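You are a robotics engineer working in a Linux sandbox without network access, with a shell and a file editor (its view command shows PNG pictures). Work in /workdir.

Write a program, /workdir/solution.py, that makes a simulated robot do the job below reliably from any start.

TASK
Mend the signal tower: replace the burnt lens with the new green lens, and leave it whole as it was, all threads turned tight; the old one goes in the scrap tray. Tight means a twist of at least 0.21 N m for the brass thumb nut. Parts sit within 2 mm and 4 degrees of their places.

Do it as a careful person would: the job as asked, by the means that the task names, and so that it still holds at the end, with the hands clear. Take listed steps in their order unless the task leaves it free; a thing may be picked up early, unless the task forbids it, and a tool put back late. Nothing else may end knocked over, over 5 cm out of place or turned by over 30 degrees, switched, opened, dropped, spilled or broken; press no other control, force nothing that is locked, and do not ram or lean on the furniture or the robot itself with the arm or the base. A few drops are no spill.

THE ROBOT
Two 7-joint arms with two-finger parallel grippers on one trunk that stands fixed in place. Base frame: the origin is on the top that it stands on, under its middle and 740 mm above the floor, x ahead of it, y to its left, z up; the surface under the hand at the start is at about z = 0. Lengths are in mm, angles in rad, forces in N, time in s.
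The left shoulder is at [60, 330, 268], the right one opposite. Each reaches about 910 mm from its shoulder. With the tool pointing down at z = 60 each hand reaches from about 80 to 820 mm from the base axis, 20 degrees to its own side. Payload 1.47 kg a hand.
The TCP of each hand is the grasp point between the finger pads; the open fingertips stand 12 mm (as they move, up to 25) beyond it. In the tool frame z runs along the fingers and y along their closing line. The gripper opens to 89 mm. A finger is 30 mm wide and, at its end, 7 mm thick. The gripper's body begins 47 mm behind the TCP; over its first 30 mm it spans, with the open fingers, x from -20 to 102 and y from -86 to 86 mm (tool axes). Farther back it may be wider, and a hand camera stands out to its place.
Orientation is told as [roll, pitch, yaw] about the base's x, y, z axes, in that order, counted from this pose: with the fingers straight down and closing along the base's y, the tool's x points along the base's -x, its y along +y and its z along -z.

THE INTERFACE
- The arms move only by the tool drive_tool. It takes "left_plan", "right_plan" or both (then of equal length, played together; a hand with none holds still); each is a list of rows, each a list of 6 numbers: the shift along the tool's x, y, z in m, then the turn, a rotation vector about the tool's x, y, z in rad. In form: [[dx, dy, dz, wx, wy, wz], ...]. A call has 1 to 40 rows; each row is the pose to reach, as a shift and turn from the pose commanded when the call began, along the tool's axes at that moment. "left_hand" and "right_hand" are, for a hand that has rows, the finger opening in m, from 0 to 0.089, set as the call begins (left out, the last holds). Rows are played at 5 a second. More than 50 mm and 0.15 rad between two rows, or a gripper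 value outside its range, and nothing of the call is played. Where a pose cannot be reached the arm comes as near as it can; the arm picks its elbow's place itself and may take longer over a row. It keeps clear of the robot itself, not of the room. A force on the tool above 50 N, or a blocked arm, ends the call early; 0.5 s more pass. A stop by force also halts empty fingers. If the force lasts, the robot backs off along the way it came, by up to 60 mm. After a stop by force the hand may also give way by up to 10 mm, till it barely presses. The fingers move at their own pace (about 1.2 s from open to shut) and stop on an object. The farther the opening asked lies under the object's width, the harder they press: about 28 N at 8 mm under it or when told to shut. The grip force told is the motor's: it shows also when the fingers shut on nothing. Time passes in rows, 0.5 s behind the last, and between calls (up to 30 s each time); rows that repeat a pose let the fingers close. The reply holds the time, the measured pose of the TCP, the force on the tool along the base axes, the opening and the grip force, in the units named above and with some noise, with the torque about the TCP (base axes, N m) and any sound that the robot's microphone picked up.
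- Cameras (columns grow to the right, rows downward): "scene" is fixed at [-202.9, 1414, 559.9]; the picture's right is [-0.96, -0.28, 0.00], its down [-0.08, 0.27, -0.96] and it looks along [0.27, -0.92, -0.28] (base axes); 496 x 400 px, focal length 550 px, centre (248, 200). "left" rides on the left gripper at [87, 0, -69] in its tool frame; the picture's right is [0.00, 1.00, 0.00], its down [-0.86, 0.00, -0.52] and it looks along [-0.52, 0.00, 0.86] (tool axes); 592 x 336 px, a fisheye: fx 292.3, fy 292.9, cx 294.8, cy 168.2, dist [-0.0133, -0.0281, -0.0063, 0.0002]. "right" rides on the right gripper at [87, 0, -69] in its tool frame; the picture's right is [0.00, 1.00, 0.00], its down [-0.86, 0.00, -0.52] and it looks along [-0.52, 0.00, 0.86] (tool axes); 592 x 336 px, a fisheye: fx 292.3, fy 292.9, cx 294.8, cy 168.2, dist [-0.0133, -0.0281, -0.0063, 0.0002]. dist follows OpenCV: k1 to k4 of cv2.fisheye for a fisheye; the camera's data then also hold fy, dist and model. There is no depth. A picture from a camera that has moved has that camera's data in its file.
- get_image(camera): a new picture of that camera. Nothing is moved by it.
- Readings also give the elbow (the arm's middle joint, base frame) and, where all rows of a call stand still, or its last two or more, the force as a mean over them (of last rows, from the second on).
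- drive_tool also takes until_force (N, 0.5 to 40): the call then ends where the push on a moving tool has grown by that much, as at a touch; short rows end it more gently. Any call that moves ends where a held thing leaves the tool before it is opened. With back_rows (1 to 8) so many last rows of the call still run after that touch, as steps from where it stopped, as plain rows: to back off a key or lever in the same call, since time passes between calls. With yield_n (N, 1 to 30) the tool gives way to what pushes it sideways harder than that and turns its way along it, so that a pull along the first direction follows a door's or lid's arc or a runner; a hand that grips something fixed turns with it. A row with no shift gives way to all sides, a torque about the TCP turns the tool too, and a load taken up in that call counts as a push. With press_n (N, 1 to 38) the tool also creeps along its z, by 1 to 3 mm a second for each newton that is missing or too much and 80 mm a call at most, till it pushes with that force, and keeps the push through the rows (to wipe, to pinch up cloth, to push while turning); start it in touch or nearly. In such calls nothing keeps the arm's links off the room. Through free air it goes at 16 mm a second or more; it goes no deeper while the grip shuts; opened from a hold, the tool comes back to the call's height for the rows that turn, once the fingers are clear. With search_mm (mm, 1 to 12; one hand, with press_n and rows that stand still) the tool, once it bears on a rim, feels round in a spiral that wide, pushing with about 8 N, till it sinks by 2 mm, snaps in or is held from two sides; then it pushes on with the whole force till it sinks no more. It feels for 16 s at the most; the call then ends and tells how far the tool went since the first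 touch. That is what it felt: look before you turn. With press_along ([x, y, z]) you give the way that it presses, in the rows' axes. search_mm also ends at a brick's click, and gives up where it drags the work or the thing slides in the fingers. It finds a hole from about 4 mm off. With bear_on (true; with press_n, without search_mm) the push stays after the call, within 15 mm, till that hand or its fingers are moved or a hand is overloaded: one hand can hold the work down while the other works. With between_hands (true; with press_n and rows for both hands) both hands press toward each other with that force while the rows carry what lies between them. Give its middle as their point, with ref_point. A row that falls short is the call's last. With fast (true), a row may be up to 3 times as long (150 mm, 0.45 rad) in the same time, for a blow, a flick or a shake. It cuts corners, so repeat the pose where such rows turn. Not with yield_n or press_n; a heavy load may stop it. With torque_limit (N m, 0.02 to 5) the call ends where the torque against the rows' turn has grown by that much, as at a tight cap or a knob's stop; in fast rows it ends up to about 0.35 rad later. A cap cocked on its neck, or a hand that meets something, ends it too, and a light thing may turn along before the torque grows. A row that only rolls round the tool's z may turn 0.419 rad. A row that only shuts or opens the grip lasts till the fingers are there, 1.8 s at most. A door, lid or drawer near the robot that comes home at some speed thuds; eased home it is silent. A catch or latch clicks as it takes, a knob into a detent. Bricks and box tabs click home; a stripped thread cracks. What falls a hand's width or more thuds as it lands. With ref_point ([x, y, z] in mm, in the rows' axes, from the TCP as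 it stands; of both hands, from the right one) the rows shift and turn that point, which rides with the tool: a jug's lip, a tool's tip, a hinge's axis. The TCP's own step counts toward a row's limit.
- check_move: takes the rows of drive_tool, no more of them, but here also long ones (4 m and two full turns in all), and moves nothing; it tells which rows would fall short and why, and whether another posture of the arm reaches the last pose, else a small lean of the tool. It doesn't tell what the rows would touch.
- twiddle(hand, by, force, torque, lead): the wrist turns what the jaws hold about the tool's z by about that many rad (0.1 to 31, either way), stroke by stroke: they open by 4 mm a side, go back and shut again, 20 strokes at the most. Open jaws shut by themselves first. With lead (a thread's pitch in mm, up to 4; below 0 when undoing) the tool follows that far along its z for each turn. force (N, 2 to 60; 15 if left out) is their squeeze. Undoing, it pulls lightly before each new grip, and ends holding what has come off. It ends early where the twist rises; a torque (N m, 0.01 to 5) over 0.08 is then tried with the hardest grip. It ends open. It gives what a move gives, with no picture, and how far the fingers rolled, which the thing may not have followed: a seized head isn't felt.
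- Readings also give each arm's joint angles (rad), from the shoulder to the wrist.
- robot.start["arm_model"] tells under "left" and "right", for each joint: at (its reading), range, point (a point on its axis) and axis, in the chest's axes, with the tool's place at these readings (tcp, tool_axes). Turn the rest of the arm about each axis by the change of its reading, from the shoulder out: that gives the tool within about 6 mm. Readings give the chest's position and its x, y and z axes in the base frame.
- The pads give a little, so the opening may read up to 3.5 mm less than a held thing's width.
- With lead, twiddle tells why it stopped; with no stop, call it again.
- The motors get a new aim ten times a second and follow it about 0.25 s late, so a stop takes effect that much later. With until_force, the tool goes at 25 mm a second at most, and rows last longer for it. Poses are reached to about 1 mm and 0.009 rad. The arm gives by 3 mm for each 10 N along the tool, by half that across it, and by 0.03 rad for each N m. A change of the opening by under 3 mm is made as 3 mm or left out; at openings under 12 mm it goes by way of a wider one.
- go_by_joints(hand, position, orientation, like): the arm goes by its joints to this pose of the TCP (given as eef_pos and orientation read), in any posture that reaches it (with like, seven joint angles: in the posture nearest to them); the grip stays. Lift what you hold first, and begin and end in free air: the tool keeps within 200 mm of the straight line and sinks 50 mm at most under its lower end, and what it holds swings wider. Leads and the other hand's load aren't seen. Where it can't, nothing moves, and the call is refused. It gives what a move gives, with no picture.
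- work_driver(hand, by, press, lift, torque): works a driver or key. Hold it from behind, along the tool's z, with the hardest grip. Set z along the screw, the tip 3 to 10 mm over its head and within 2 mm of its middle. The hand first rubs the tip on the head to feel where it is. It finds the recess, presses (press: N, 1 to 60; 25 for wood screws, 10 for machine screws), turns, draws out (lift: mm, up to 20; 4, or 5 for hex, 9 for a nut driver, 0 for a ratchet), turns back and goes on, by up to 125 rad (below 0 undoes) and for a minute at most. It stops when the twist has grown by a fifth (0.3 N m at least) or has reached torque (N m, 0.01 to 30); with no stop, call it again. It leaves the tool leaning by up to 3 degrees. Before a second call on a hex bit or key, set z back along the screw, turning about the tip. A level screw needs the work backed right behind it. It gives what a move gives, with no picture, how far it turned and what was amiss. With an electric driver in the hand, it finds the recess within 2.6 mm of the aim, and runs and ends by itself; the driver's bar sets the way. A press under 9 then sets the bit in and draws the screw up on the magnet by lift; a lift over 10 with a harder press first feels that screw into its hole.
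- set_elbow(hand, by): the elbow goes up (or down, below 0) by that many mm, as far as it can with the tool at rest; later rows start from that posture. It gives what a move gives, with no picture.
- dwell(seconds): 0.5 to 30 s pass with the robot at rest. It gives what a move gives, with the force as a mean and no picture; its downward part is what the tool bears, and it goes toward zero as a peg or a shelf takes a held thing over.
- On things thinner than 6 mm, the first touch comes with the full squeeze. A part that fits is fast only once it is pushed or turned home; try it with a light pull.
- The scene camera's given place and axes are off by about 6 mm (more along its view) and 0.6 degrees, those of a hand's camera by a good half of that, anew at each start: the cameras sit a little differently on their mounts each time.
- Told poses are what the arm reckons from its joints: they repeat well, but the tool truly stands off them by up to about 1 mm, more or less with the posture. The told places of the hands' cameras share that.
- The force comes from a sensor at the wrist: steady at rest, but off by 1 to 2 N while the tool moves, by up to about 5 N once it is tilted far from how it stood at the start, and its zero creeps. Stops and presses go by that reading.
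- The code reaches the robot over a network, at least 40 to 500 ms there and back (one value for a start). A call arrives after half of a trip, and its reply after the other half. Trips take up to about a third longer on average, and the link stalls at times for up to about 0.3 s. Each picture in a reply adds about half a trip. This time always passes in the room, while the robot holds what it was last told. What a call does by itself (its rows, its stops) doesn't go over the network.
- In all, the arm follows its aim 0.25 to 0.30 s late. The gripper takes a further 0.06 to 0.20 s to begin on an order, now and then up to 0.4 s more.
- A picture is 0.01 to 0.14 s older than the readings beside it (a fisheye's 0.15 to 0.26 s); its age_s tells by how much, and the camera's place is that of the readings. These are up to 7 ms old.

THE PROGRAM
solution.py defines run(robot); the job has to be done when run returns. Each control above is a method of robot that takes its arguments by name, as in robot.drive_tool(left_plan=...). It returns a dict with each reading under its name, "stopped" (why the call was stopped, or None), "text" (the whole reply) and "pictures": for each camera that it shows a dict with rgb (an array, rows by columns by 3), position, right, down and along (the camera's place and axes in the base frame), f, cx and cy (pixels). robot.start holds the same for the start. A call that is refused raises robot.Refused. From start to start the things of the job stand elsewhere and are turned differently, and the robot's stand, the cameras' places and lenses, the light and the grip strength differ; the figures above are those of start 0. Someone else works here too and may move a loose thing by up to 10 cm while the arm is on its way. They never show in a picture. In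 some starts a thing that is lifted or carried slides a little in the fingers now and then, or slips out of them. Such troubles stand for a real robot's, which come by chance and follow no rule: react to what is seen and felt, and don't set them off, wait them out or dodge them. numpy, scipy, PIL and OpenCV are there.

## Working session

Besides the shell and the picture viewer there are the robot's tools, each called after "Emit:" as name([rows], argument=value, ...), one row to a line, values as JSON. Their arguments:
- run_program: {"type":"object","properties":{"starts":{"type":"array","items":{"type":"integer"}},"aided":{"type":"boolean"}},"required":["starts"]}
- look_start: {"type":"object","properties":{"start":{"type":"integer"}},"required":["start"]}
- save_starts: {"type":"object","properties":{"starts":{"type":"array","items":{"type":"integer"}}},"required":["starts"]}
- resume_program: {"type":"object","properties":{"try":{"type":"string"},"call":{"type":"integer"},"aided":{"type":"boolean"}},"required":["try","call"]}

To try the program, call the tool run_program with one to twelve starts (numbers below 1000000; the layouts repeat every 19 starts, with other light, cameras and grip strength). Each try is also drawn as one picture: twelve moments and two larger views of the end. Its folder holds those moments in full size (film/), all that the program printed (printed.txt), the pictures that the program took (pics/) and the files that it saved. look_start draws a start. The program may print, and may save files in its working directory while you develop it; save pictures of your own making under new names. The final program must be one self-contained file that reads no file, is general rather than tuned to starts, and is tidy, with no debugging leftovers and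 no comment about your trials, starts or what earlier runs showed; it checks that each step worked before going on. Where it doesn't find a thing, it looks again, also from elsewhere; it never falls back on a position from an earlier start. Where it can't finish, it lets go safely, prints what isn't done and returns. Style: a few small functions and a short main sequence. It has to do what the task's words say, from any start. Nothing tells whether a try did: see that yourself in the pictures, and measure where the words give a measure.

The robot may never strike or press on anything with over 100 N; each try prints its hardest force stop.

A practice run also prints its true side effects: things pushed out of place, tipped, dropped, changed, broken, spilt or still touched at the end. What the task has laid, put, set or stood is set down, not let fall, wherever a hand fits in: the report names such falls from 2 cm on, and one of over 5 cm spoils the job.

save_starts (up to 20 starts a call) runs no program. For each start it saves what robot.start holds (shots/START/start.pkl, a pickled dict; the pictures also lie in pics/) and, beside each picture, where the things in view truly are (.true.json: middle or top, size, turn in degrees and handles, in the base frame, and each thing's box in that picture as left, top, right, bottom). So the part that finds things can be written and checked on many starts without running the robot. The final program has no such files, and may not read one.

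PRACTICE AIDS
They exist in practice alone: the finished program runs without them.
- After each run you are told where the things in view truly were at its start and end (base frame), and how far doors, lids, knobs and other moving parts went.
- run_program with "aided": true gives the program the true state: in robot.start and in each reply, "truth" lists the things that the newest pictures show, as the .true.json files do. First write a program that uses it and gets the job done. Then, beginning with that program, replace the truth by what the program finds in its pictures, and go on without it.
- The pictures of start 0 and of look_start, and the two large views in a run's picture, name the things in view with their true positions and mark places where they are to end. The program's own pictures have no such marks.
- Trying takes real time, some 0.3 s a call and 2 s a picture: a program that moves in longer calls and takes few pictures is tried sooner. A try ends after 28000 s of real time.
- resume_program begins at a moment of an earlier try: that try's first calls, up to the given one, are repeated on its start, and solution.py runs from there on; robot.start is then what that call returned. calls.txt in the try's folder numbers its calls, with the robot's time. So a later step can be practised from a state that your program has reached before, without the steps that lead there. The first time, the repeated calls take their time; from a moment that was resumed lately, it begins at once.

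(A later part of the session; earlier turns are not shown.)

View /workdir/view/scenes_a.png

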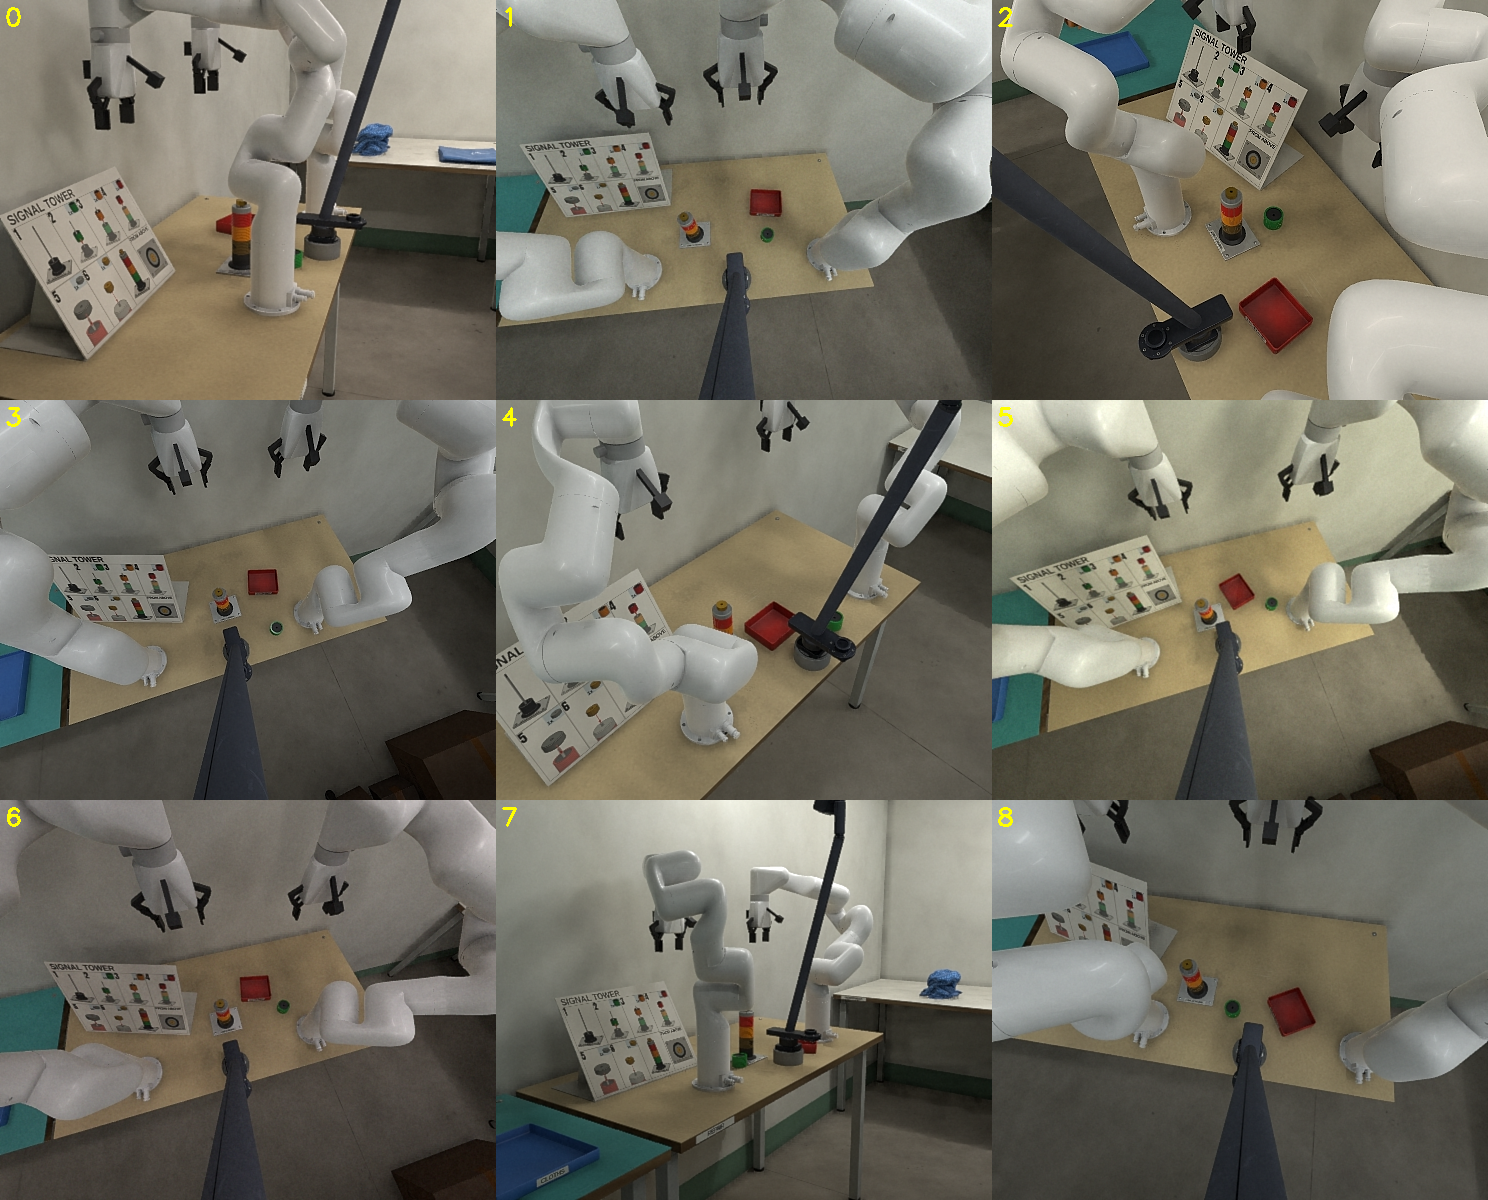

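View /workdir/view/leaf.png

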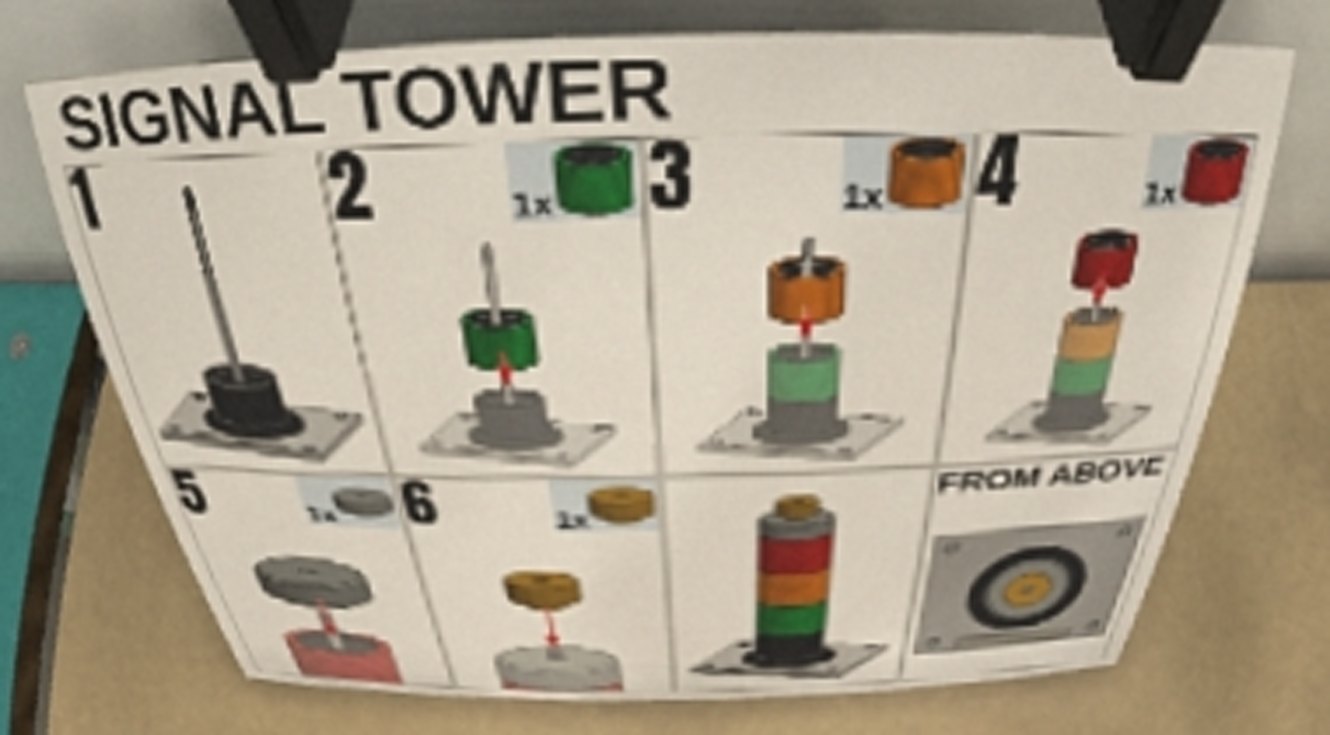

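View /workdir/view/scenes_b.png

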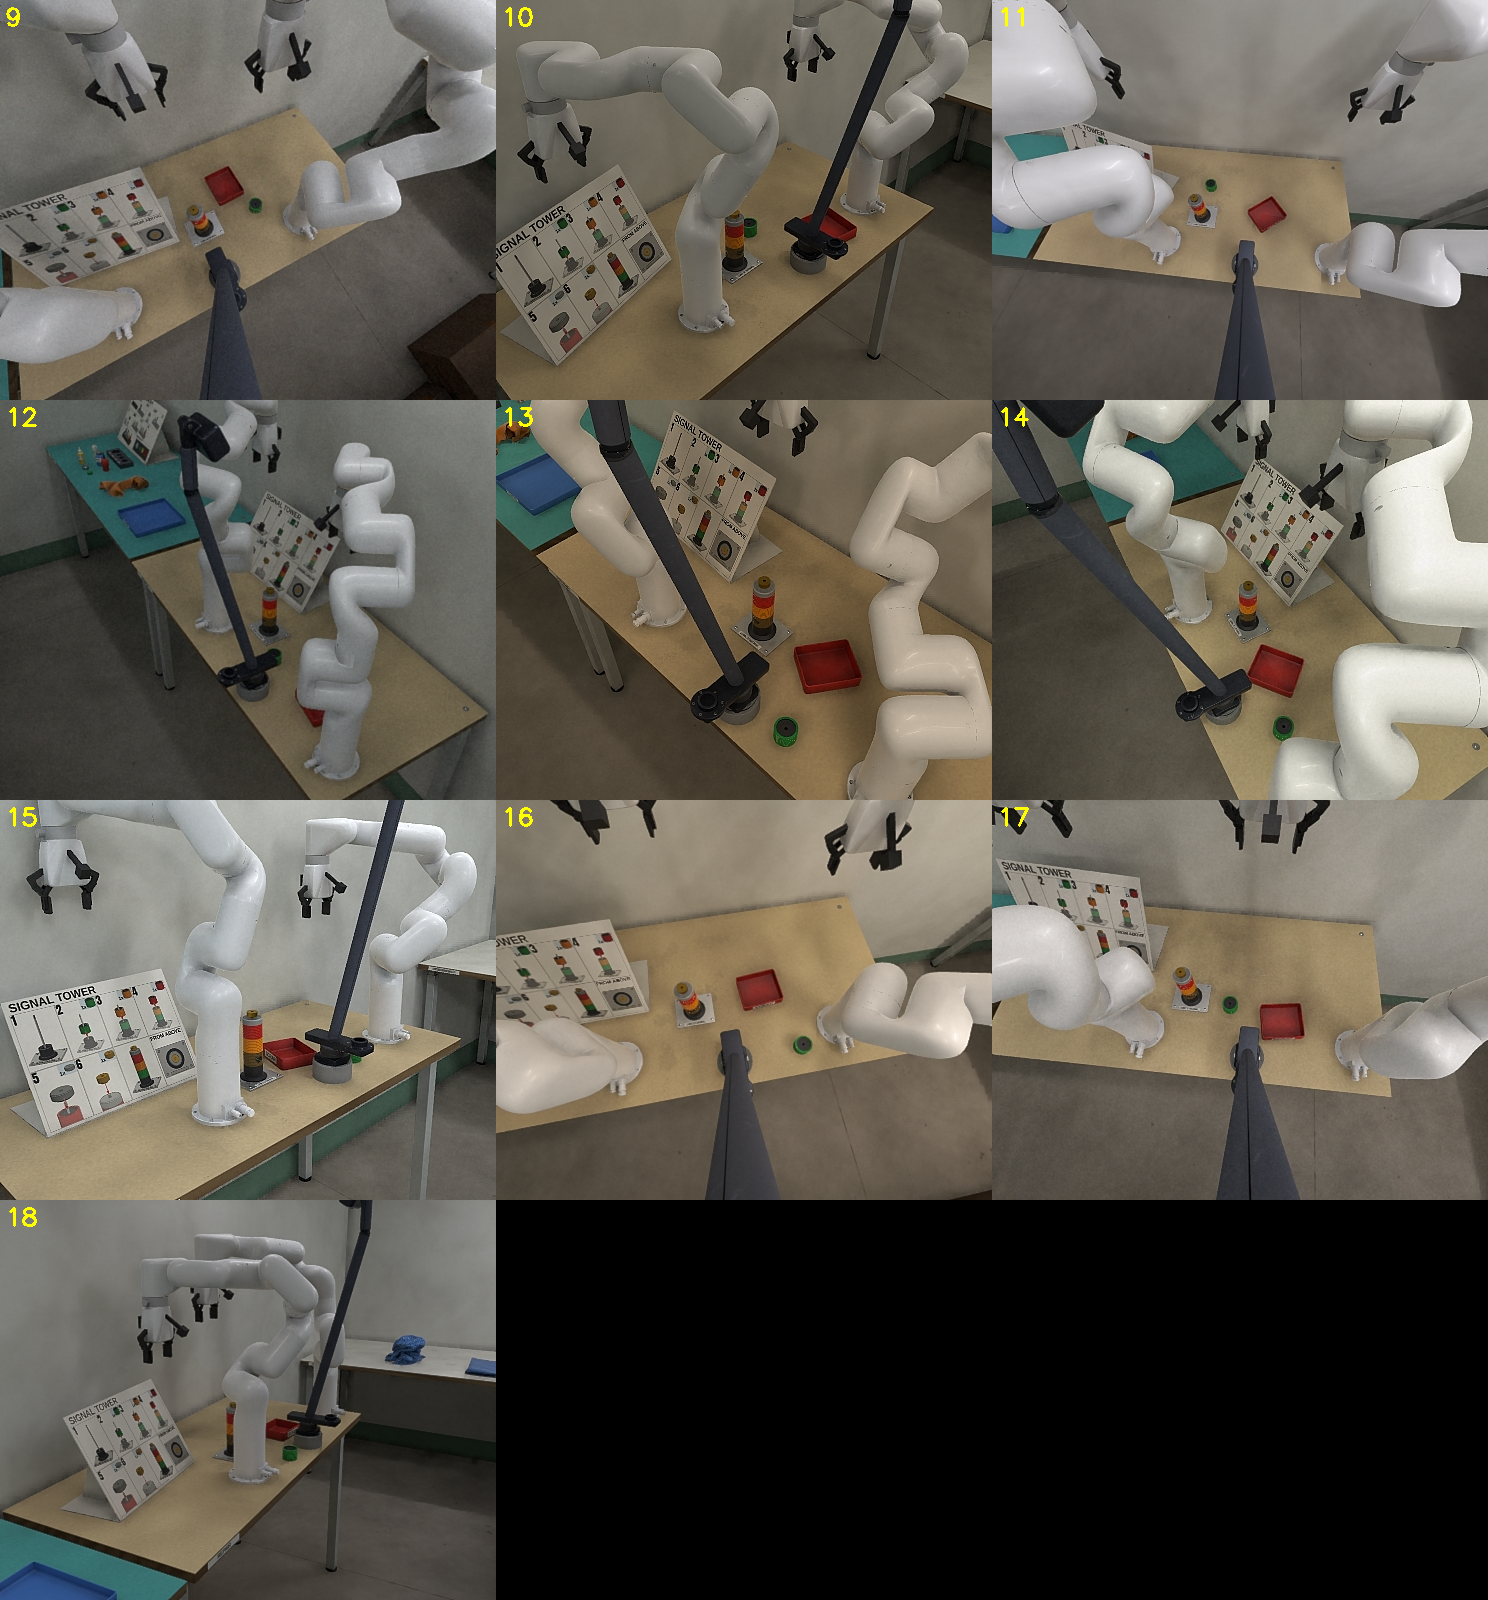

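Emit:
look_start(start=2)

```text
time_s: 0.0
left_eef_pos: [313.9, 434.6, 393.6]
left_orientation: [0.0, 0.0, 0.001]
left_wrist_force: [0.0, 0.0, 0.0]
left_torque: [0.0, 0.0, 0.0]
left_finger_gap: 88.8
left_finger_force: 0.0
left_joint angles: [-0.719, -0.67, 0.199, 2.129, 0.122, 1.67, 2.594]
left_elbow: [-40.1, 229.2, 529.9]
right_eef_pos: [386.9, 61.8, 359.7]
right_orientation: [0.0, 0.0, 0.0]
right_wrist_force: [0.0, 0.0, 0.0]
right_torque: [0.0, 0.0, 0.0]
right_finger_gap: 88.8
right_finger_force: 0.1
right_joint angles: [0.822, 0.12, 0.059, 1.52, -0.007, 1.501, -2.26]
right_elbow: [117.1, -264.0, 553.1]
chest position: [-0.1, -0.0, 267.9]
chest axes: [[1.0, 0.0, 0.0], [0.0, 1.0, 0.0], [0.0, 0.0, 1.0]]
pictures: runs/002_start2/pics/000_scene.png, runs/002_start2/pics/000_right.png, runs/002_start2/pics/000_left.png
```

```bash
cd /workdir; mkdir -p dev; cat > dev/lib0.py <<'EOF'
import numpy as np, pickle, time
from scipy.spatial.transform import Rotation as Rot
R0 = np.diag([-1., 1, -1])
def rot(r=0,p=0,y=0): return Rot.from_euler('xyz', [r,p,y]).as_matrix() @ R0
class B:
    def __init__(s, robot):
        s.r = robot; s.last = robot.start
    def call(s, name, **k):
        s.last = getattr(s.r, name)(**k); return s.last
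    def pose(s, h):
        return np.array(s.last[h+'_eef_pos'], float), rot(*s.last[h+'_orientation'])
    def rows(s, h, p, R, step=40, turn=0.14):
        p0, Ra = s.pose(h)
        d = Ra.T @ (np.array(p, float) - p0); w = Rot.from_matrix(Ra.T @ R).as_rotvec()
        n = int(max(1, np.ceil(np.linalg.norm(d)/step), np.ceil(np.linalg.norm(w)/turn)))
        return [list(map(float, np.r_[d/1000*i/n, w*i/n])) for i in range(1, n+1)]
    def move(s, h, p, R, step=40, turn=0.14, hand=None, **k):
        a = {h+'_plan': s.rows(h, p, R, step, turn)}
        if hand is not None: a[h+'_hand'] = hand/1000
        o = s.call('drive_tool', **a, **k)
        print('move', h, np.round(p,1), '->', o[h+'_eef_pos'], o[h+'_orientation'], 'F', o[h+'_wrist_force'], 'T', o[h+'_torque'], 'gap', o[h+'_finger_gap'], o['stopped'], 't', o['time_s'])
        return o
    def grip(s, h, mm):
        o = s.call('drive_tool', **{h+'_plan': [[0]*6], h+'_hand': mm/1000})
        print('grip', h, mm, '->', o[h+'_eef_pos'], o[h+'_orientation'], 'F', o[h+'_wrist_force'], 'T', o[h+'_torque'], 'gap', o[h+'_finger_gap'], o[h+'_finger_force'], o['stopped'], 't', o['time_s'])
        return o
    def pic(s, c):
        return s.r.get_image(camera=c)
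def truth(o):
    return {t['name']: t for t in o.get('truth', [])}
EOF
cat dev/lib0.py > solution.py; cat >> solution.py <<'EOF'
def run(robot):
    b = B(robot)
    print(robot.start.get('truth'))
    print([m for m in dir(robot) if not m.startswith('_')])
    o = b.move('right', [185,150,300], rot(y=1.2))
    print(o['text']); print(o.keys(), o['pictures'].keys())
    o = b.pic('right'); print(o.keys(), o['text'])
    o = b.move('right', [185,150,215], rot(y=1.2))
    b.pic('right')
    o = b.move('right', [185+8,150+30,230], rot(y=1.2)@Rot.from_rotvec([0,0.54,0]).as_matrix())
    b.pic('right'); b.pic('scene')
    o = b.move('right', [250,-100,330], rot(y=1.2))
    b.pic('right')
    r = robot.check_move(left_plan=b.rows('left',[100,130,300],rot(y=-1.57),1000,3)); print(r)
    o = b.move('left', [200,200,380], rot(y=-1.57))
    print(o['text'])
    o = b.move('left', [60,106,250], rot(y=-1.57))
    print(o['text'])
    b.pic('left'); b.pic('scene')
EOF
```

```text
(no output)
```

Emit:
run_program(starts=[0], aided=true)

```text
start 0: the program ran to its end; ended at 16 s after 14 calls; force stops 0; side effects: none; picture: runs/003_start0/film.png
truly, at the start (base frame, mm): green lens middle [60.0, 106.0, 20.0], turned -24.0 degrees; orange lens middle [185.0, 150.0, 96.0], turned -90.0 degrees; red lens middle [185.0, 150.0, 132.0], turned -90.0 degrees; grey tower cover middle [185.0, 150.0, 157.0], turned -90.0 degrees; brass thumb nut middle [185.0, 150.0, 173.0], turned -90.0 degrees; burnt lens middle [185.0, 150.0, 60.0], turned -90.0 degrees; scrap tray top [274.0, -138.0, 4.0], turned -106.0 degrees; leaflet middle [425.0, 445.0, 133.0], turned -89.0 degrees
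truly, at the end (base frame, mm): green lens middle [60.0, 106.0, 20.0], turned -24.0 degrees; orange lens middle [185.0, 150.0, 96.0], turned -90.0 degrees; red lens middle [185.0, 150.0, 132.0], turned -90.0 degrees; grey tower cover middle [185.0, 150.0, 157.0], turned -90.0 degrees; brass thumb nut middle [185.0, 150.0, 173.0], turned -90.0 degrees; burnt lens middle [185.0, 150.0, 60.0], turned -90.0 degrees; scrap tray top [274.0, -138.0, 4.0], turned -106.0 degrees; scrap tray middle [274.0, -138.0, 18.0], turned -106.0 degrees
_z': [148.0, 166.0]}, {'name': 'brass thumb nut', 'centre': [185.0, 150.0, 173.0], 'size': [28.0, 27.0, 15.0], 'yaw': -90.0, 'tilt': 0, 'foot_top_z': [166.0, 181.0]}, {'name': 'burnt lens', 'centre': [185.0, 150.0, 60.0], 'size': [50.0, 50.0, 40.0], 'yaw': -90.0, 'tilt': 0, 'foot_top_z': [40.0, 80.0]}, {'name': 'scrap tray', 'top': [274.0, -138.0, 4.0], 'size': [118.0, 98.0], 'yaw': -106.0}, {'name': 'scrap tray', 'centre': [274.0, -138.0, 18.0], 'size': [130.0, 110.0, 35.0], 'yaw': -106.0, 'tilt': 0, 'foot_top_z': [0.0, 35.0]}, {'name': 'leaflet', 'centre': [425.0, 445.0, 133.0], 'size': [420.0, 193.0, 265.0], 'yaw': -89.0, 'tilt': 0, 'foot_top_z': [0.0, 265.0]}], 'pictures': {}}
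move left [200 200 380] -> [199.7, 200.1, 379.7] [0.0, 0.0, -1.572] F [0.0, 0.4, 0.0] T [-0.05, 0.0, 0.01] gap 88.7 None t 13.1
time_s: 13.1
left_eef_pos: [199.7, 200.1, 379.7]
left_orientation: [0.0, 0.0, -1.572]
left_wrist_force: [0.0, 0.4, 0.0]
left_torque: [-0.05, 0.0, 0.01]
left_finger_gap: 88.7
left_finger_force: 0.0
left_joint angles: [-0.215, -1.107, 0.379, 2.281, 0.36, 1.915, 1.656]
left_elbow: [-171.1, 260.0, 443.0]
right_eef_pos: [250.5, -99.5, 329.6]
right_orientation: [-0.002, 0.002, 1.199]
right_wrist_force: [-0.2, 0.3, 0.2]
right_torque: [-0.04, -0.04, -0.01]
right_finger_gap: 88.7
right_finger_force: 0.1
right_joint angles: [1.775, -0.796, -0.585, 2.272, -0.407, 1.574, -3.002]
right_elbow: [125.1, -499.1, 504.0]
left joints allow a turn about the tool's z of: [6.283, -1.745]
chest position: [-0.1, -0.0, 268.1]
chest axes: [[1.0, 0.0, 0.0], [0.0, 1.0, 0.0], [0.0, 0.0, 1.0]]
move left [ 60 106 250] -> [60.7, 106.3, 249.4] [0.003, 0.004, -1.569] F [0.2, 0.2, -0.2] T [-0.02, 0.03, 0.0] gap 88.7 None t 15.1
time_s: 15.1
left_eef_pos: [60.7, 106.3, 249.4]
left_orientation: [0.003, 0.004, -1.569]
left_wrist_force: [0.2, 0.2, -0.2]
left_torque: [-0.02, 0.03, 0.0]
left_finger_gap: 88.7
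left_finger_force: 0.0
left_joint angles: [0.019, -1.651, 0.696, 2.569, 0.813, 2.072, 1.997]
left_elbow: [-236.0, 301.9, 285.0]
right_eef_pos: [250.5, -99.5, 329.6]
right_orientation: [-0.002, 0.002, 1.199]
right_wrist_force: [-0.4, 0.2, 0.2]
right_torque: [-0.03, -0.07, 0.0]
right_finger_gap: 88.7
right_finger_force: 0.0
right_joint angles: [1.775, -0.796, -0.585, 2.272, -0.407, 1.574, -3.002]
right_elbow: [125.1, -499.1, 504.0]
left joints allow a turn about the tool's z of: [6.283, -1.396]
chest position: [-0.1, -0.0, 268.1]
chest axes: [[1.0, 0.0, 0.0], [0.0, 1.0, 0.0], [0.0, 0.0, 1.0]]
```

```bash
cd /workdir; ls -R runs/003_start0; cat runs/003_start0/calls.txt; cut -c1-700 runs/003_start0/printed.txt | head -90
```

```text
runs/003_start0:
calls.txt
film
film.png
pics
printed.txt
solution.py

runs/003_start0/film:
00_0s.png
01_0s.png
02_6s.png
03_6s.png
04_6s.png
05_6s.png
06_13s.png
07_13s.png
08_16s.png
09_16s.png
10_16s.png
11_16s.png

runs/003_start0/pics:
000_left.json
000_left.png
000_right.json
000_right.png
000_scene.json
000_scene.png
002_right.json
002_right.png
004_right.json
004_right.png
007_right.json
007_right.png
008_scene.json
008_scene.png
010_right.json
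010_right.png
015_left.json
015_left.png
016_scene.json
016_scene.png
1 2.5 s drive_tool
2 2.8 s get_image
3 4.0 s drive_tool
4 4.3 s get_image
5 5.5 s drive_tool
6 5.8 s get_image
7 6.3 s get_image
8 9.1 s drive_tool
9 9.4 s get_image
10 9.8 s check_move
11 13.1 s drive_tool
12 15.1 s drive_tool
13 15.4 s get_image
14 15.9 s get_image
[{'name': 'green lens', 'centre': [60.0, 106.0, 20.0], 'size': [50.0, 50.0, 40.0], 'yaw': -24.0, 'tilt': 0, 'foot_top_z': [0.0, 40.0]}, {'name': 'orange lens', 'centre': [185.0, 150.0, 96.0], 'size': [50.0, 50.0, 40.0], 'yaw': -90.0, 'tilt': 0, 'foot_top_z': [76.0, 116.0]}, {'name': 'red lens', 'centre': [185.0, 150.0, 132.0], 'size': [50.0, 50.0, 40.0], 'yaw': -90.0, 'tilt': 0, 'foot_top_z': [112.0, 152.0]}, {'name': 'grey tower cover', 'centre': [185.0, 150.0, 157.0], 'size': [50.0, 50.0, 18.0], 'yaw': -90.0, 'tilt': 0, 'foot_top_z': [148.0, 166.0]}, {'name': 'brass thumb nut', 'centre': [185.0, 150.0, 173.0], 'size': [28.0, 27.0, 15.0], 'yaw': -90.0, 'tilt': 0, 'foot_top_z': [166.0, 181.0
['Refused', 'start']
move right [185 150 300] -> [185.2, 149.9, 299.7] [0.0, 0.002, 1.201] F [-0.1, -0.3, -0.2] T [0.03, -0.02, 0.01] gap 88.7 None t 2.5
time_s: 2.5
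left_eef_pos: [367.7, 423.4, 406.6]
left_orientation: [0.0, 0.0, 0.0]
left_wrist_force: [0.0, 0.0, -0.1]
left_torque: [-0.01, 0.0, 0.0]
left_finger_gap: 88.7
left_finger_force: 0.1
left_joint angles: [-0.963, -0.564, 0.44, 1.977, 0.23, 1.679, 2.583]
left_elbow: [12.1, 221.7, 541.0]
right_eef_pos: [185.2, 149.9, 299.7]
right_orientation: [0.0, 0.002, 1.201]
right_wrist_force: [-0.1, -0.3, -0.2]
right_torque: [0.03, -0.02, 0.01]
right_finger_gap: 88.7
right_finger_force: 0.1
right_joint angles: [1.042, 0.059, 0.281, 1.766, -0.017, 1.318, -3.014]
right_elbow: [81.9, -263.9, 557.1]
right joints allow a turn about the tool's z of: [0.0, 0.0]
chest position: [-0.1, -0.0, 268.1]
chest axes: [[1.0, 0.0, 0.0], [0.0, 1.0, 0.0], [0.0, 0.0, 1.0]]
dict_keys(['stopped', 'text', 'time_s', 'left_eef_pos', 'left_orientation', 'left_wrist_force', 'left_torque', 'left_finger_gap', 'left_finger_force', 'left_joint angles', 'left_elbow', 'right_eef_pos', 'right_orientation', 'right_wrist_force', 'right_torque', 'right_finger_gap', 'right_finger_force', 'right_joint angles', 'right_elbow', "right joints allow a turn about the tool's z of", 'chest position', 'chest axes', 'truth', 'pictures']) dict_keys([])
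dict_keys(['stopped', 'text', 'taken', 'truth', 'pictures']) taken
move right [185 150 215] -> [185.3, 149.9, 296.4] [0.002, 0.002, 1.197] F [-0.3, 0.2, 0.1] T [-0.04, -0.05, 0.01] gap 88.7 None t 4.0
move right [193 180 230] -> [185.3, 150.0, 296.7] [0.002, 0.0, 1.197] F [-0.2, 0.1, 0.1] T [-0.03, -0.03, 0.02] gap 88.7 None t 5.5
move right [ 250 -100  330] -> [250.6, -99.9, 329.3] [-0.002, 0.0, 1.199] F [-0.3, 0.3, 0.1] T [-0.05, -0.05, 0.0] gap 88.7 None t 9.1
{'stopped': None, 'text': 'every row is in reach', 'every row is in reach': '', 'truth': [{'name': 'green lens', 'centre': [60.0, 106.0, 20.0], 'size': [50.0, 50.0, 40.0], 'yaw': -24.0, 'tilt': 0, 'foot_top_z': [0.0, 40.0]}, {'name': 'orange lens', 'centre': [185.0, 150.0, 96.0], 'size': [50.0, 50.0, 40.0], 'yaw': -90.0, 'tilt': 0, 'foot_top_z': [76.0, 116.0]}, {'name': 'red lens', 'centre': [185.0, 150.0, 132.0], 'size': [50.0, 50.0, 40.0], 'yaw': -90.0, 'tilt': 0, 'foot_top_z': [112.0, 152.0]}, {'name': 'grey tower cover', 'centre': [185.0, 150.0, 157.0], 'size': [50.0, 50.0, 18.0], 'yaw': -90.0, 'tilt': 0, 'foot_top_z': [148.0, 166.0]}, {'name': 'brass thumb nut', 'centre': [185.0, 150.0,
move left [200 200 380] -> [199.7, 200.1, 379.7] [0.0, 0.0, -1.572] F [0.0, 0.4, 0.0] T [-0.05, 0.0, 0.01] gap 88.7 None t 13.1
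time_s: 13.1
left_eef_pos: [199.7, 200.1, 379.7]
left_orientation: [0.0, 0.0, -1.572]
left_wrist_force: [0.0, 0.4, 0.0]
left_torque: [-0.05, 0.0, 0.01]
left_finger_gap: 88.7
left_finger_force: 0.0
left_joint angles: [-0.215, -1.107, 0.379, 2.281, 0.36, 1.915, 1.656]
left_elbow: [-171.1, 260.0, 443.0]
right_eef_pos: [250.5, -99.5, 329.6]
right_orientation: [-0.002, 0.002, 1.199]
right_wrist_force: [-0.2, 0.3, 0.2]
right_torque: [-0.04, -0.04, -0.01]
right_finger_gap: 88.7
right_finger_force: 0.1
right_joint angles: [1.775, -0.796, -0.585, 2.272, -0.407, 1.574, -3.002]
right_elbow: [125.1, -499.1, 504.0]
left joints allow a turn about the tool's z of: [6.283, -1.745]
chest position: [-0.1, -0.0, 268.1]
chest axes: [[1.0, 0.0, 0.0], [0.0, 1.0, 0.0], [0.0, 0.0, 1.0]]
move left [ 60 106 250] -> [60.7, 106.3, 249.4] [0.003, 0.004, -1.569] F [0.2, 0.2, -0.2] T [-0.02, 0.03, 0.0] gap 88.7 None t 15.1
time_s: 15.1
left_eef_pos: [60.7, 106.3, 249.4]
left_orientation: [0.003, 0.004, -1.569]
left_wrist_force: [0.2, 0.2, -0.2]
left_torque: [-0.02, 0.03, 0.0]
left_finger_gap: 88.7
left_finger_force: 0.0
left_joint angles: [0.019, -1.651, 0.696, 2.569, 0.813, 2.072, 1.997]
left_elbow: [-236.0, 301.9, 285.0]
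right_eef_pos: [250.5, -99.5, 329.6]
right_orientation: [-0.002, 0.002, 1.199]
right_wrist_force: [-0.4, 0.2, 0.2]
right_torque: [-0.03, -0.07, 0.0]
right_finger_gap: 88.7
right_finger_force: 0.0
right_joint angles: [1.775, -0.796, -0.585, 2.272, -0.407, 1.574, -3.002]
right_elbow: [125.1, -499.1, 504.0]
left joints allow a turn about the tool's z of: [6.283, -1.396]
chest position: [-0.1, -0.0, 268.1]
chest axes: [[1.0, 0.0, 0.0], [0.0, 1.0, 0.0], [0.0, 0.0, 1.0]]
```

View /workdir/runs/003_start0/film.png

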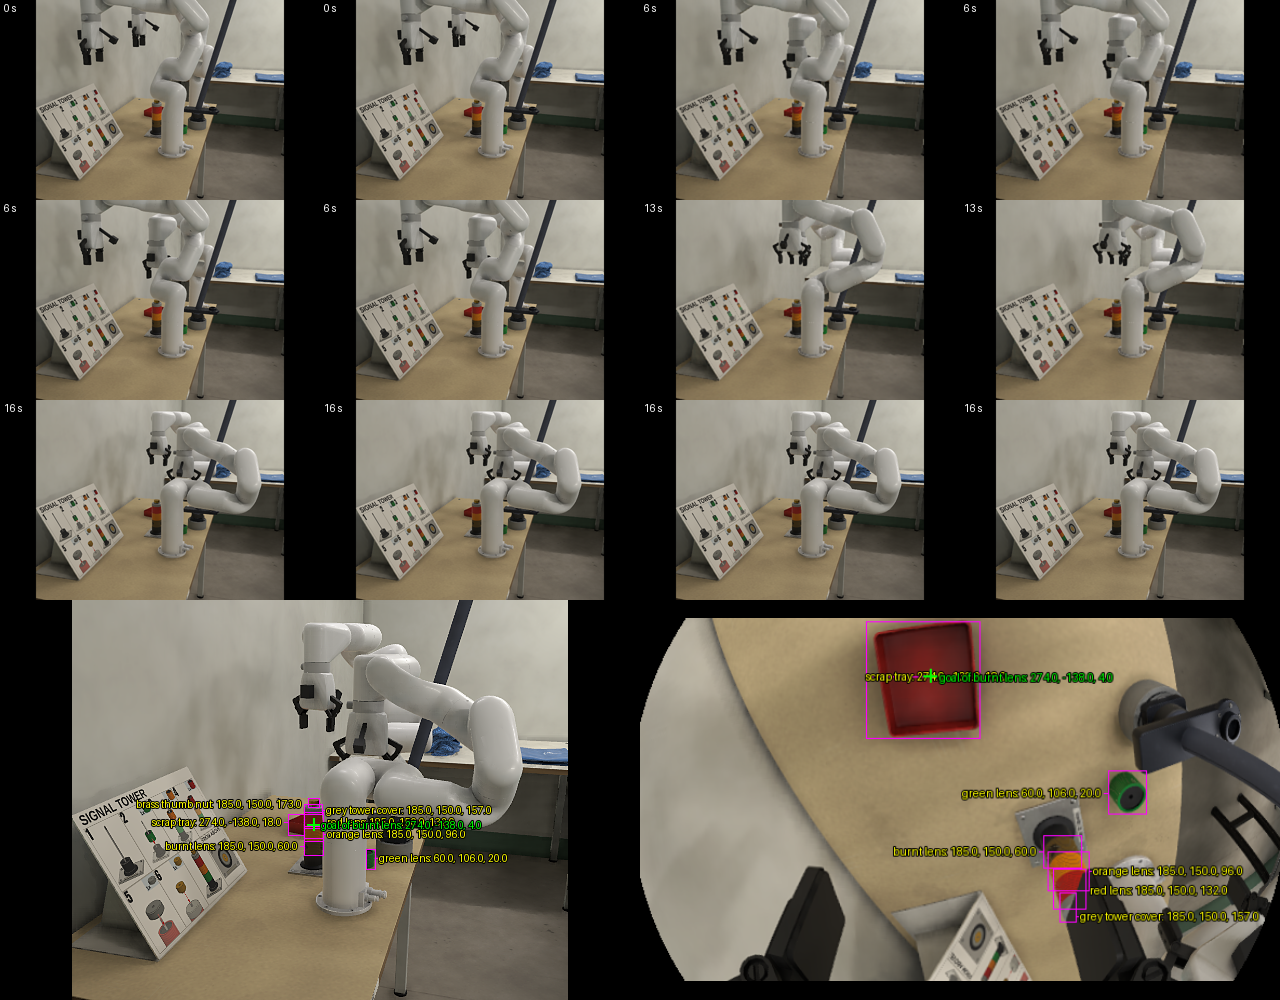

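```bash
cd /workdir; cat > dev/mont.py <<'EOF'
import cv2, numpy as np, sys
# mont.py out cols scale files...
out, cols, sc = sys.argv[1], int(sys.argv[2]), float(sys.argv[3])
ims=[]
for f in sys.argv[4:]:
    crop=None
    if ':' in f: f,c=f.split(':'); crop=list(map(int,c.split(',')))
    im=cv2.imread(f)
    if crop: im=im[crop[1]:crop[3],crop[0]:crop[2]]
    im=cv2.resize(im,None,fx=sc,fy=sc,interpolation=cv2.INTER_CUBIC if sc>=1 else cv2.INTER_AREA)
    cv2.putText(im,'/'.join(f.split('/')[-3::2])[:-4],(3,12),0,0.4,(0,255,255),1); ims.append(im)
H=max(i.shape[0] for i in ims); W=max(i.shape[1] for i in ims)
ims=[cv2.copyMakeBorder(i,0,H-i.shape[0],0,W-i.shape[1],0) for i in ims]
while len(ims)%cols: ims.append(ims[0]*0)
cv2.imwrite(out,np.vstack([np.hstack(ims[i:i+cols]) for i in range(0,len(ims),cols)]))
EOF
P=runs/003_start0/pics; python3 dev/mont.py view/a.png 1 2 $P/002_right.png $P/015_left.png
```

```text
(no output)
```

View /workdir/view/a.png

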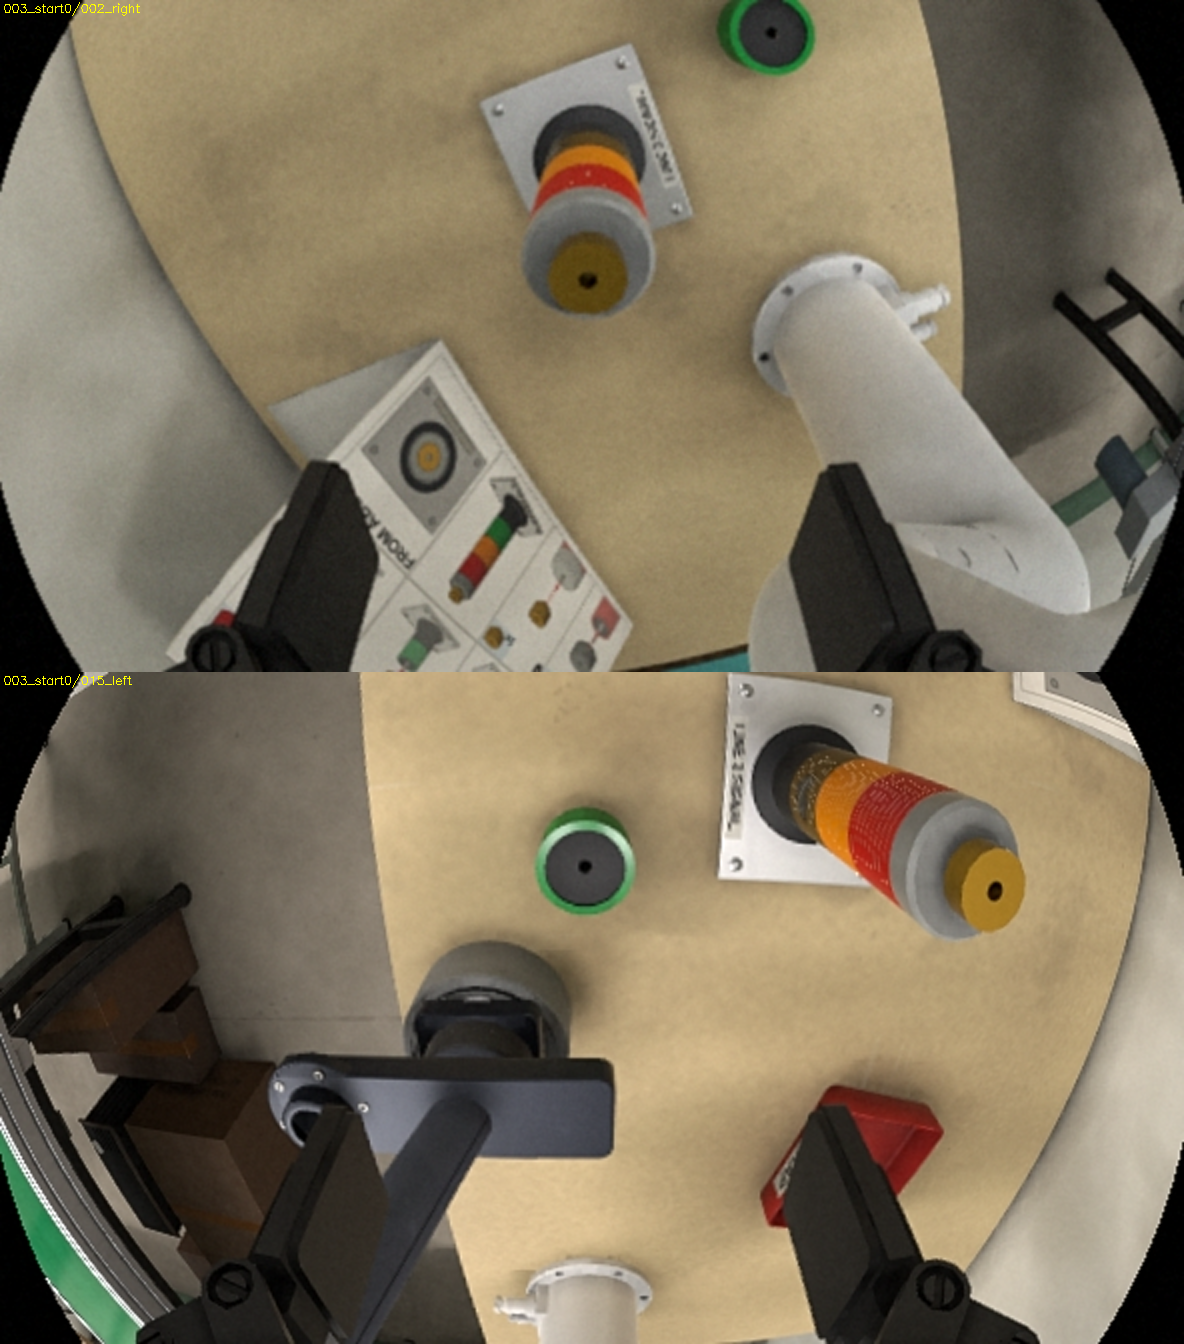

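```bash
cd /workdir; cat > dev/kin.py <<'EOF'
import numpy as np, pickle
from scipy.spatial.transform import Rotation as Rot
from scipy.optimize import least_squares
M = pickle.load(open('/workdir/shots/0/start.pkl','rb'))['arm_model']
R0 = np.diag([-1., 1, -1])
def rot(r=0,p=0,y=0): return Rot.from_euler('xyz', [r,p,y]).as_matrix() @ R0
def fk(h,q):
    m=M[h]; R=np.eye(3); t=np.zeros(3); pts=[]
    for i in range(7):
        p=np.array(m['point'][i]); a=np.array(m['axis'][i]); a=a/np.linalg.norm(a)
        pts.append(R@p+t+[0,0,268])
        Ri=Rot.from_rotvec(a*(q[i]-m['at'][i])).as_matrix()
        t=t+R@(p-Ri@p); R=R@Ri
    return R@np.array(m['tcp'])+t+[0,0,268], R@np.array(m['tool_axes']).T, np.array(pts)
def ik(h,p,R,q0,w=0.002):
    lo,hi=np.array(M[h]['range']).T
    def f(q):
        P,Q,_=fk(h,q)
        return np.r_[(P-p)/100,Rot.from_matrix(R.T@Q).as_rotvec(),w*(q-q0)]
    s=least_squares(f,np.clip(q0,lo+1e-3,hi-1e-3),bounds=(lo,hi))
    return s.x, np.linalg.norm(s.fun[:6])
if __name__=='__main__':
    np.set_printoptions(precision=2,suppress=True)
    print(fk('left',[0.019, -1.651, 0.696, 2.569, 0.813, 2.072, 1.997]))
    print(fk('right',[0]*7)); print(fk('left',[0]*7))
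EOF
python3 dev/kin.py
cat dev/lib0.py > solution.py; cat >> solution.py <<'EOF'
def Ry(a): return Rot.from_rotvec([0,a,0]).as_matrix()
def run(robot):
    b = B(robot)
    T = np.array(truth(robot.start)['brass thumb nut']['centre'])[:2]
    print(T)
    # left: observer
    o = b.move('left', [330,330,400], rot(y=0))
    o = b.move('left', [330,200,330], rot(y=-2.2))
    print(o['text'])
    o = b.move('left', [310,190,270], rot(y=-2.2)@Ry(-0.6))
    print(o['text'])
    b.pic('left')
    o = b.move('right', [300,-150,350], rot(y=0))
    o = b.move('right', [*T,300], rot(y=-0.3)); print(o['text'])
    b.pic('right'); b.pic('left')
    o = b.move('right', [*T,215], rot(y=-0.3), hand=50)
    b.pic('right'); b.pic('left')
    o = b.move('right', [*T,182], rot(y=-0.3), step=10)
    b.pic('right'); b.pic('left')
    b.grip('right', 0)
    b.pic('right'); b.pic('left')
    o = b.call('twiddle', hand='right', by=-31, force=30, lead=-1.0); print(o['text'])
    b.pic('right'); b.pic('left')
EOF
```

```text
(array([ 60.6 , 106.3 , 249.52]), array([[-0.,  1.,  0.],
       [ 1.,  0.,  0.],
       [ 0.,  0., -1.]]), array([[  60.  ,  330.  ,  268.  ],
       [  60.  ,  330.  ,  268.  ],
       [-232.03,  335.58,  244.48],
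       [-235.95,  301.96,  284.64],
       [  -9.37,  136.88,  496.15],
       [  -9.37,  136.88,  496.15],
       [  60.16,  105.85,  399.32]]))
(array([ -41.07, -330.03, 1150.24]), array([[-1., -0., -0.],
       [ 0., -1., -0.],
       [-0., -0.,  1.]]), array([[  60.  , -330.  ,  268.  ],
       [  60.  , -330.  ,  268.  ],
       [  59.99, -330.03,  561.08],
       [ 112.49, -329.98,  561.02],
       [  34.96, -330.  ,  903.46],
       [  34.96, -330.  ,  903.46],
       [ -41.05, -330.03, 1000.44]]))
(array([ -41.04,  330.04, 1150.34]), array([[-1., -0., -0.],
       [ 0., -1., -0.],
       [-0., -0.,  1.]]), array([[  60.  ,  330.  ,  268.  ],
       [  60.  ,  330.  ,  268.  ],
       [  59.96,  330.01,  561.03],
       [ 112.48,  329.99,  561.08],
       [  34.99,  330.03,  903.59],
       [  34.99,  330.03,  903.59],
       [ -41.  ,  330.02, 1000.54]]))
```

Emit:
run_program(starts=[3], aided=true)

```text
start 3: the program ran to its end; ended at 84 s after 20 calls; force stops 0; side effects: st cover is still touched; st nut is still touched; st leaflet is still touched; picture: runs/004_start3/film.png
truly, at the start (base frame, mm): green lens middle [37.0, -175.0, 20.0], turned 98.0 degrees; orange lens middle [185.0, 0.0, 96.0], turned -90.0 degrees; red lens middle [185.0, 0.0, 132.0], turned -90.0 degrees; grey tower cover middle [185.0, 0.0, 157.0], turned -90.0 degrees; brass thumb nut middle [185.0, 0.0, 173.0], turned -90.0 degrees; burnt lens middle [185.0, 0.0, 60.0], turned -90.0 degrees; scrap tray top [251.0, -191.0, 4.0], turned -106.0 degrees; scrap tray middle [251.0, -191.0, 18.0], turned -106.0 degrees
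truly, at the end (base frame, mm): green lens middle [37.0, -175.0, 20.0], turned 98.0 degrees; orange lens middle [185.0, 0.0, 96.0], turned -90.0 degrees; red lens middle [185.0, 0.0, 132.0], turned -90.0 degrees; grey tower cover middle [185.0, 0.0, 157.0], turned -90.0 degrees; brass thumb nut middle [185.0, 0.0, 173.0], turned -91.0 degrees; burnt lens middle [185.0, 0.0, 60.0], turned -90.0 degrees; scrap tray top [251.0, -191.0, 4.0], turned -106.0 degrees; leaflet middle [398.0, 323.0, 156.0], turned -107.0 degrees; scrap tray middle [251.0, -191.0, 18.0], turned -106.0 degrees
0.0] F [-0.1, -0.3, 0.3] T [0.04, -0.02, -0.01] gap 88.8 None t 11.8
move right [185.   0. 300.] -> [184.9, 1.2, 300.0] [0.0, 0.0, -0.3] F [0.0, 0.7, 0.2] T [-0.09, 0.01, 0.0] gap 88.8 None t 14.1
time_s: 14.1
left_eef_pos: [326.6, 213.4, 334.8]
left_orientation: [0.012, -0.075, -1.977]
left_wrist_force: [0.2, -0.1, 0.0]
left_torque: [0.03, 0.04, 0.01]
left_finger_gap: 88.8
left_finger_force: 0.1
left_joint angles: [2.894, -1.848, -0.276, 2.077, -0.948, 2.726, -3.061]
left_elbow: [350.0, 389.0, 237.0]
right_eef_pos: [184.9, 1.2, 300.0]
right_orientation: [0.0, 0.0, -0.3]
right_wrist_force: [0.0, 0.7, 0.2]
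right_torque: [-0.09, 0.01, 0.0]
right_finger_gap: 88.8
right_finger_force: 0.0
right_joint angles: [1.459, -0.436, -0.204, 2.246, -0.089, 1.325, -1.545]
right_elbow: [61.9, -408.0, 554.8]
right joints allow a turn about the tool's z of: [5.585, -2.443]
the left forearm leant on something, up to 13 N
chest position: [-0.1, 0.0, 268.1]
chest axes: [[1.0, 0.0, 0.0002], [0.0, 1.0, 0.0001], [-0.0002, -0.0001, 1.0]]
head pan, tilt: [-0.311, 1.194]
hardest press of base, trunk or arm so far: 44 N
stops so far: 1
move right [185.   0. 215.] -> [185.4, -0.2, 215.3] [0.0, 0.0, -0.3] F [-0.1, 0.0, 0.4] T [0.0, -0.02, 0.0] gap 50.0 None t 16.7
move right [185.   0. 182.] -> [185.2, -0.4, 182.0] [0.0, 0.0, -0.3] F [0.2, -0.2, 0.0] T [0.02, 0.01, 0.0] gap 50.0 None t 19.7
grip right 0 -> [185.3, 0.0, 182.8] [0.002, 0.0, -0.3] F [0.2, 0.0, 0.2] T [0.01, 0.02, -0.01] gap 48.8 27.1 None t 23.1
time_s: 82.2
left_eef_pos: [326.7, 213.3, 335.0]
left_orientation: [0.009, -0.075, -1.978]
left_wrist_force: [0.1, -0.1, 0.2]
left_mean force: [0.18, -0.08, 0.18]
left_torque: [0.01, 0.02, 0.0]
left_finger_gap: 88.8
left_finger_force: 0.0
left_joint angles: [2.892, -1.847, -0.278, 2.075, -0.946, 2.724, -3.061]
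left_elbow: [350.1, 388.9, 237.1]
right_eef_pos: [183.2, 1.0, 191.0]
right_orientation: [0.0, -0.007, -0.537]
right_wrist_force: [0.5, -0.1, 0.4]
right_mean force: [0.53, 0.72, 0.23]
right_torque: [0.03, 0.0, -0.01]
right_finger_gap: 27.6
right_finger_force: 28.5
right_joint angles: [1.705, -0.391, -0.459, 2.498, -0.208, 1.009, -1.215]
right_elbow: [92.0, -394.1, 557.0]
the left forearm leant on something, up to 12 N
chest position: [0.0, 0.0, 268.1]
chest axes: [[1.0, 0.0, 0.0], [0.0, 1.0, 0.0], [0.0, 0.0, 1.0]]
head pan, tilt: [-0.311, 1.194]
hardest press of base, trunk or arm so far: 44 N
stops so far: 1
fingers rolled: -6.912
strokes: 5
stopped: the grip shut on nothing
```

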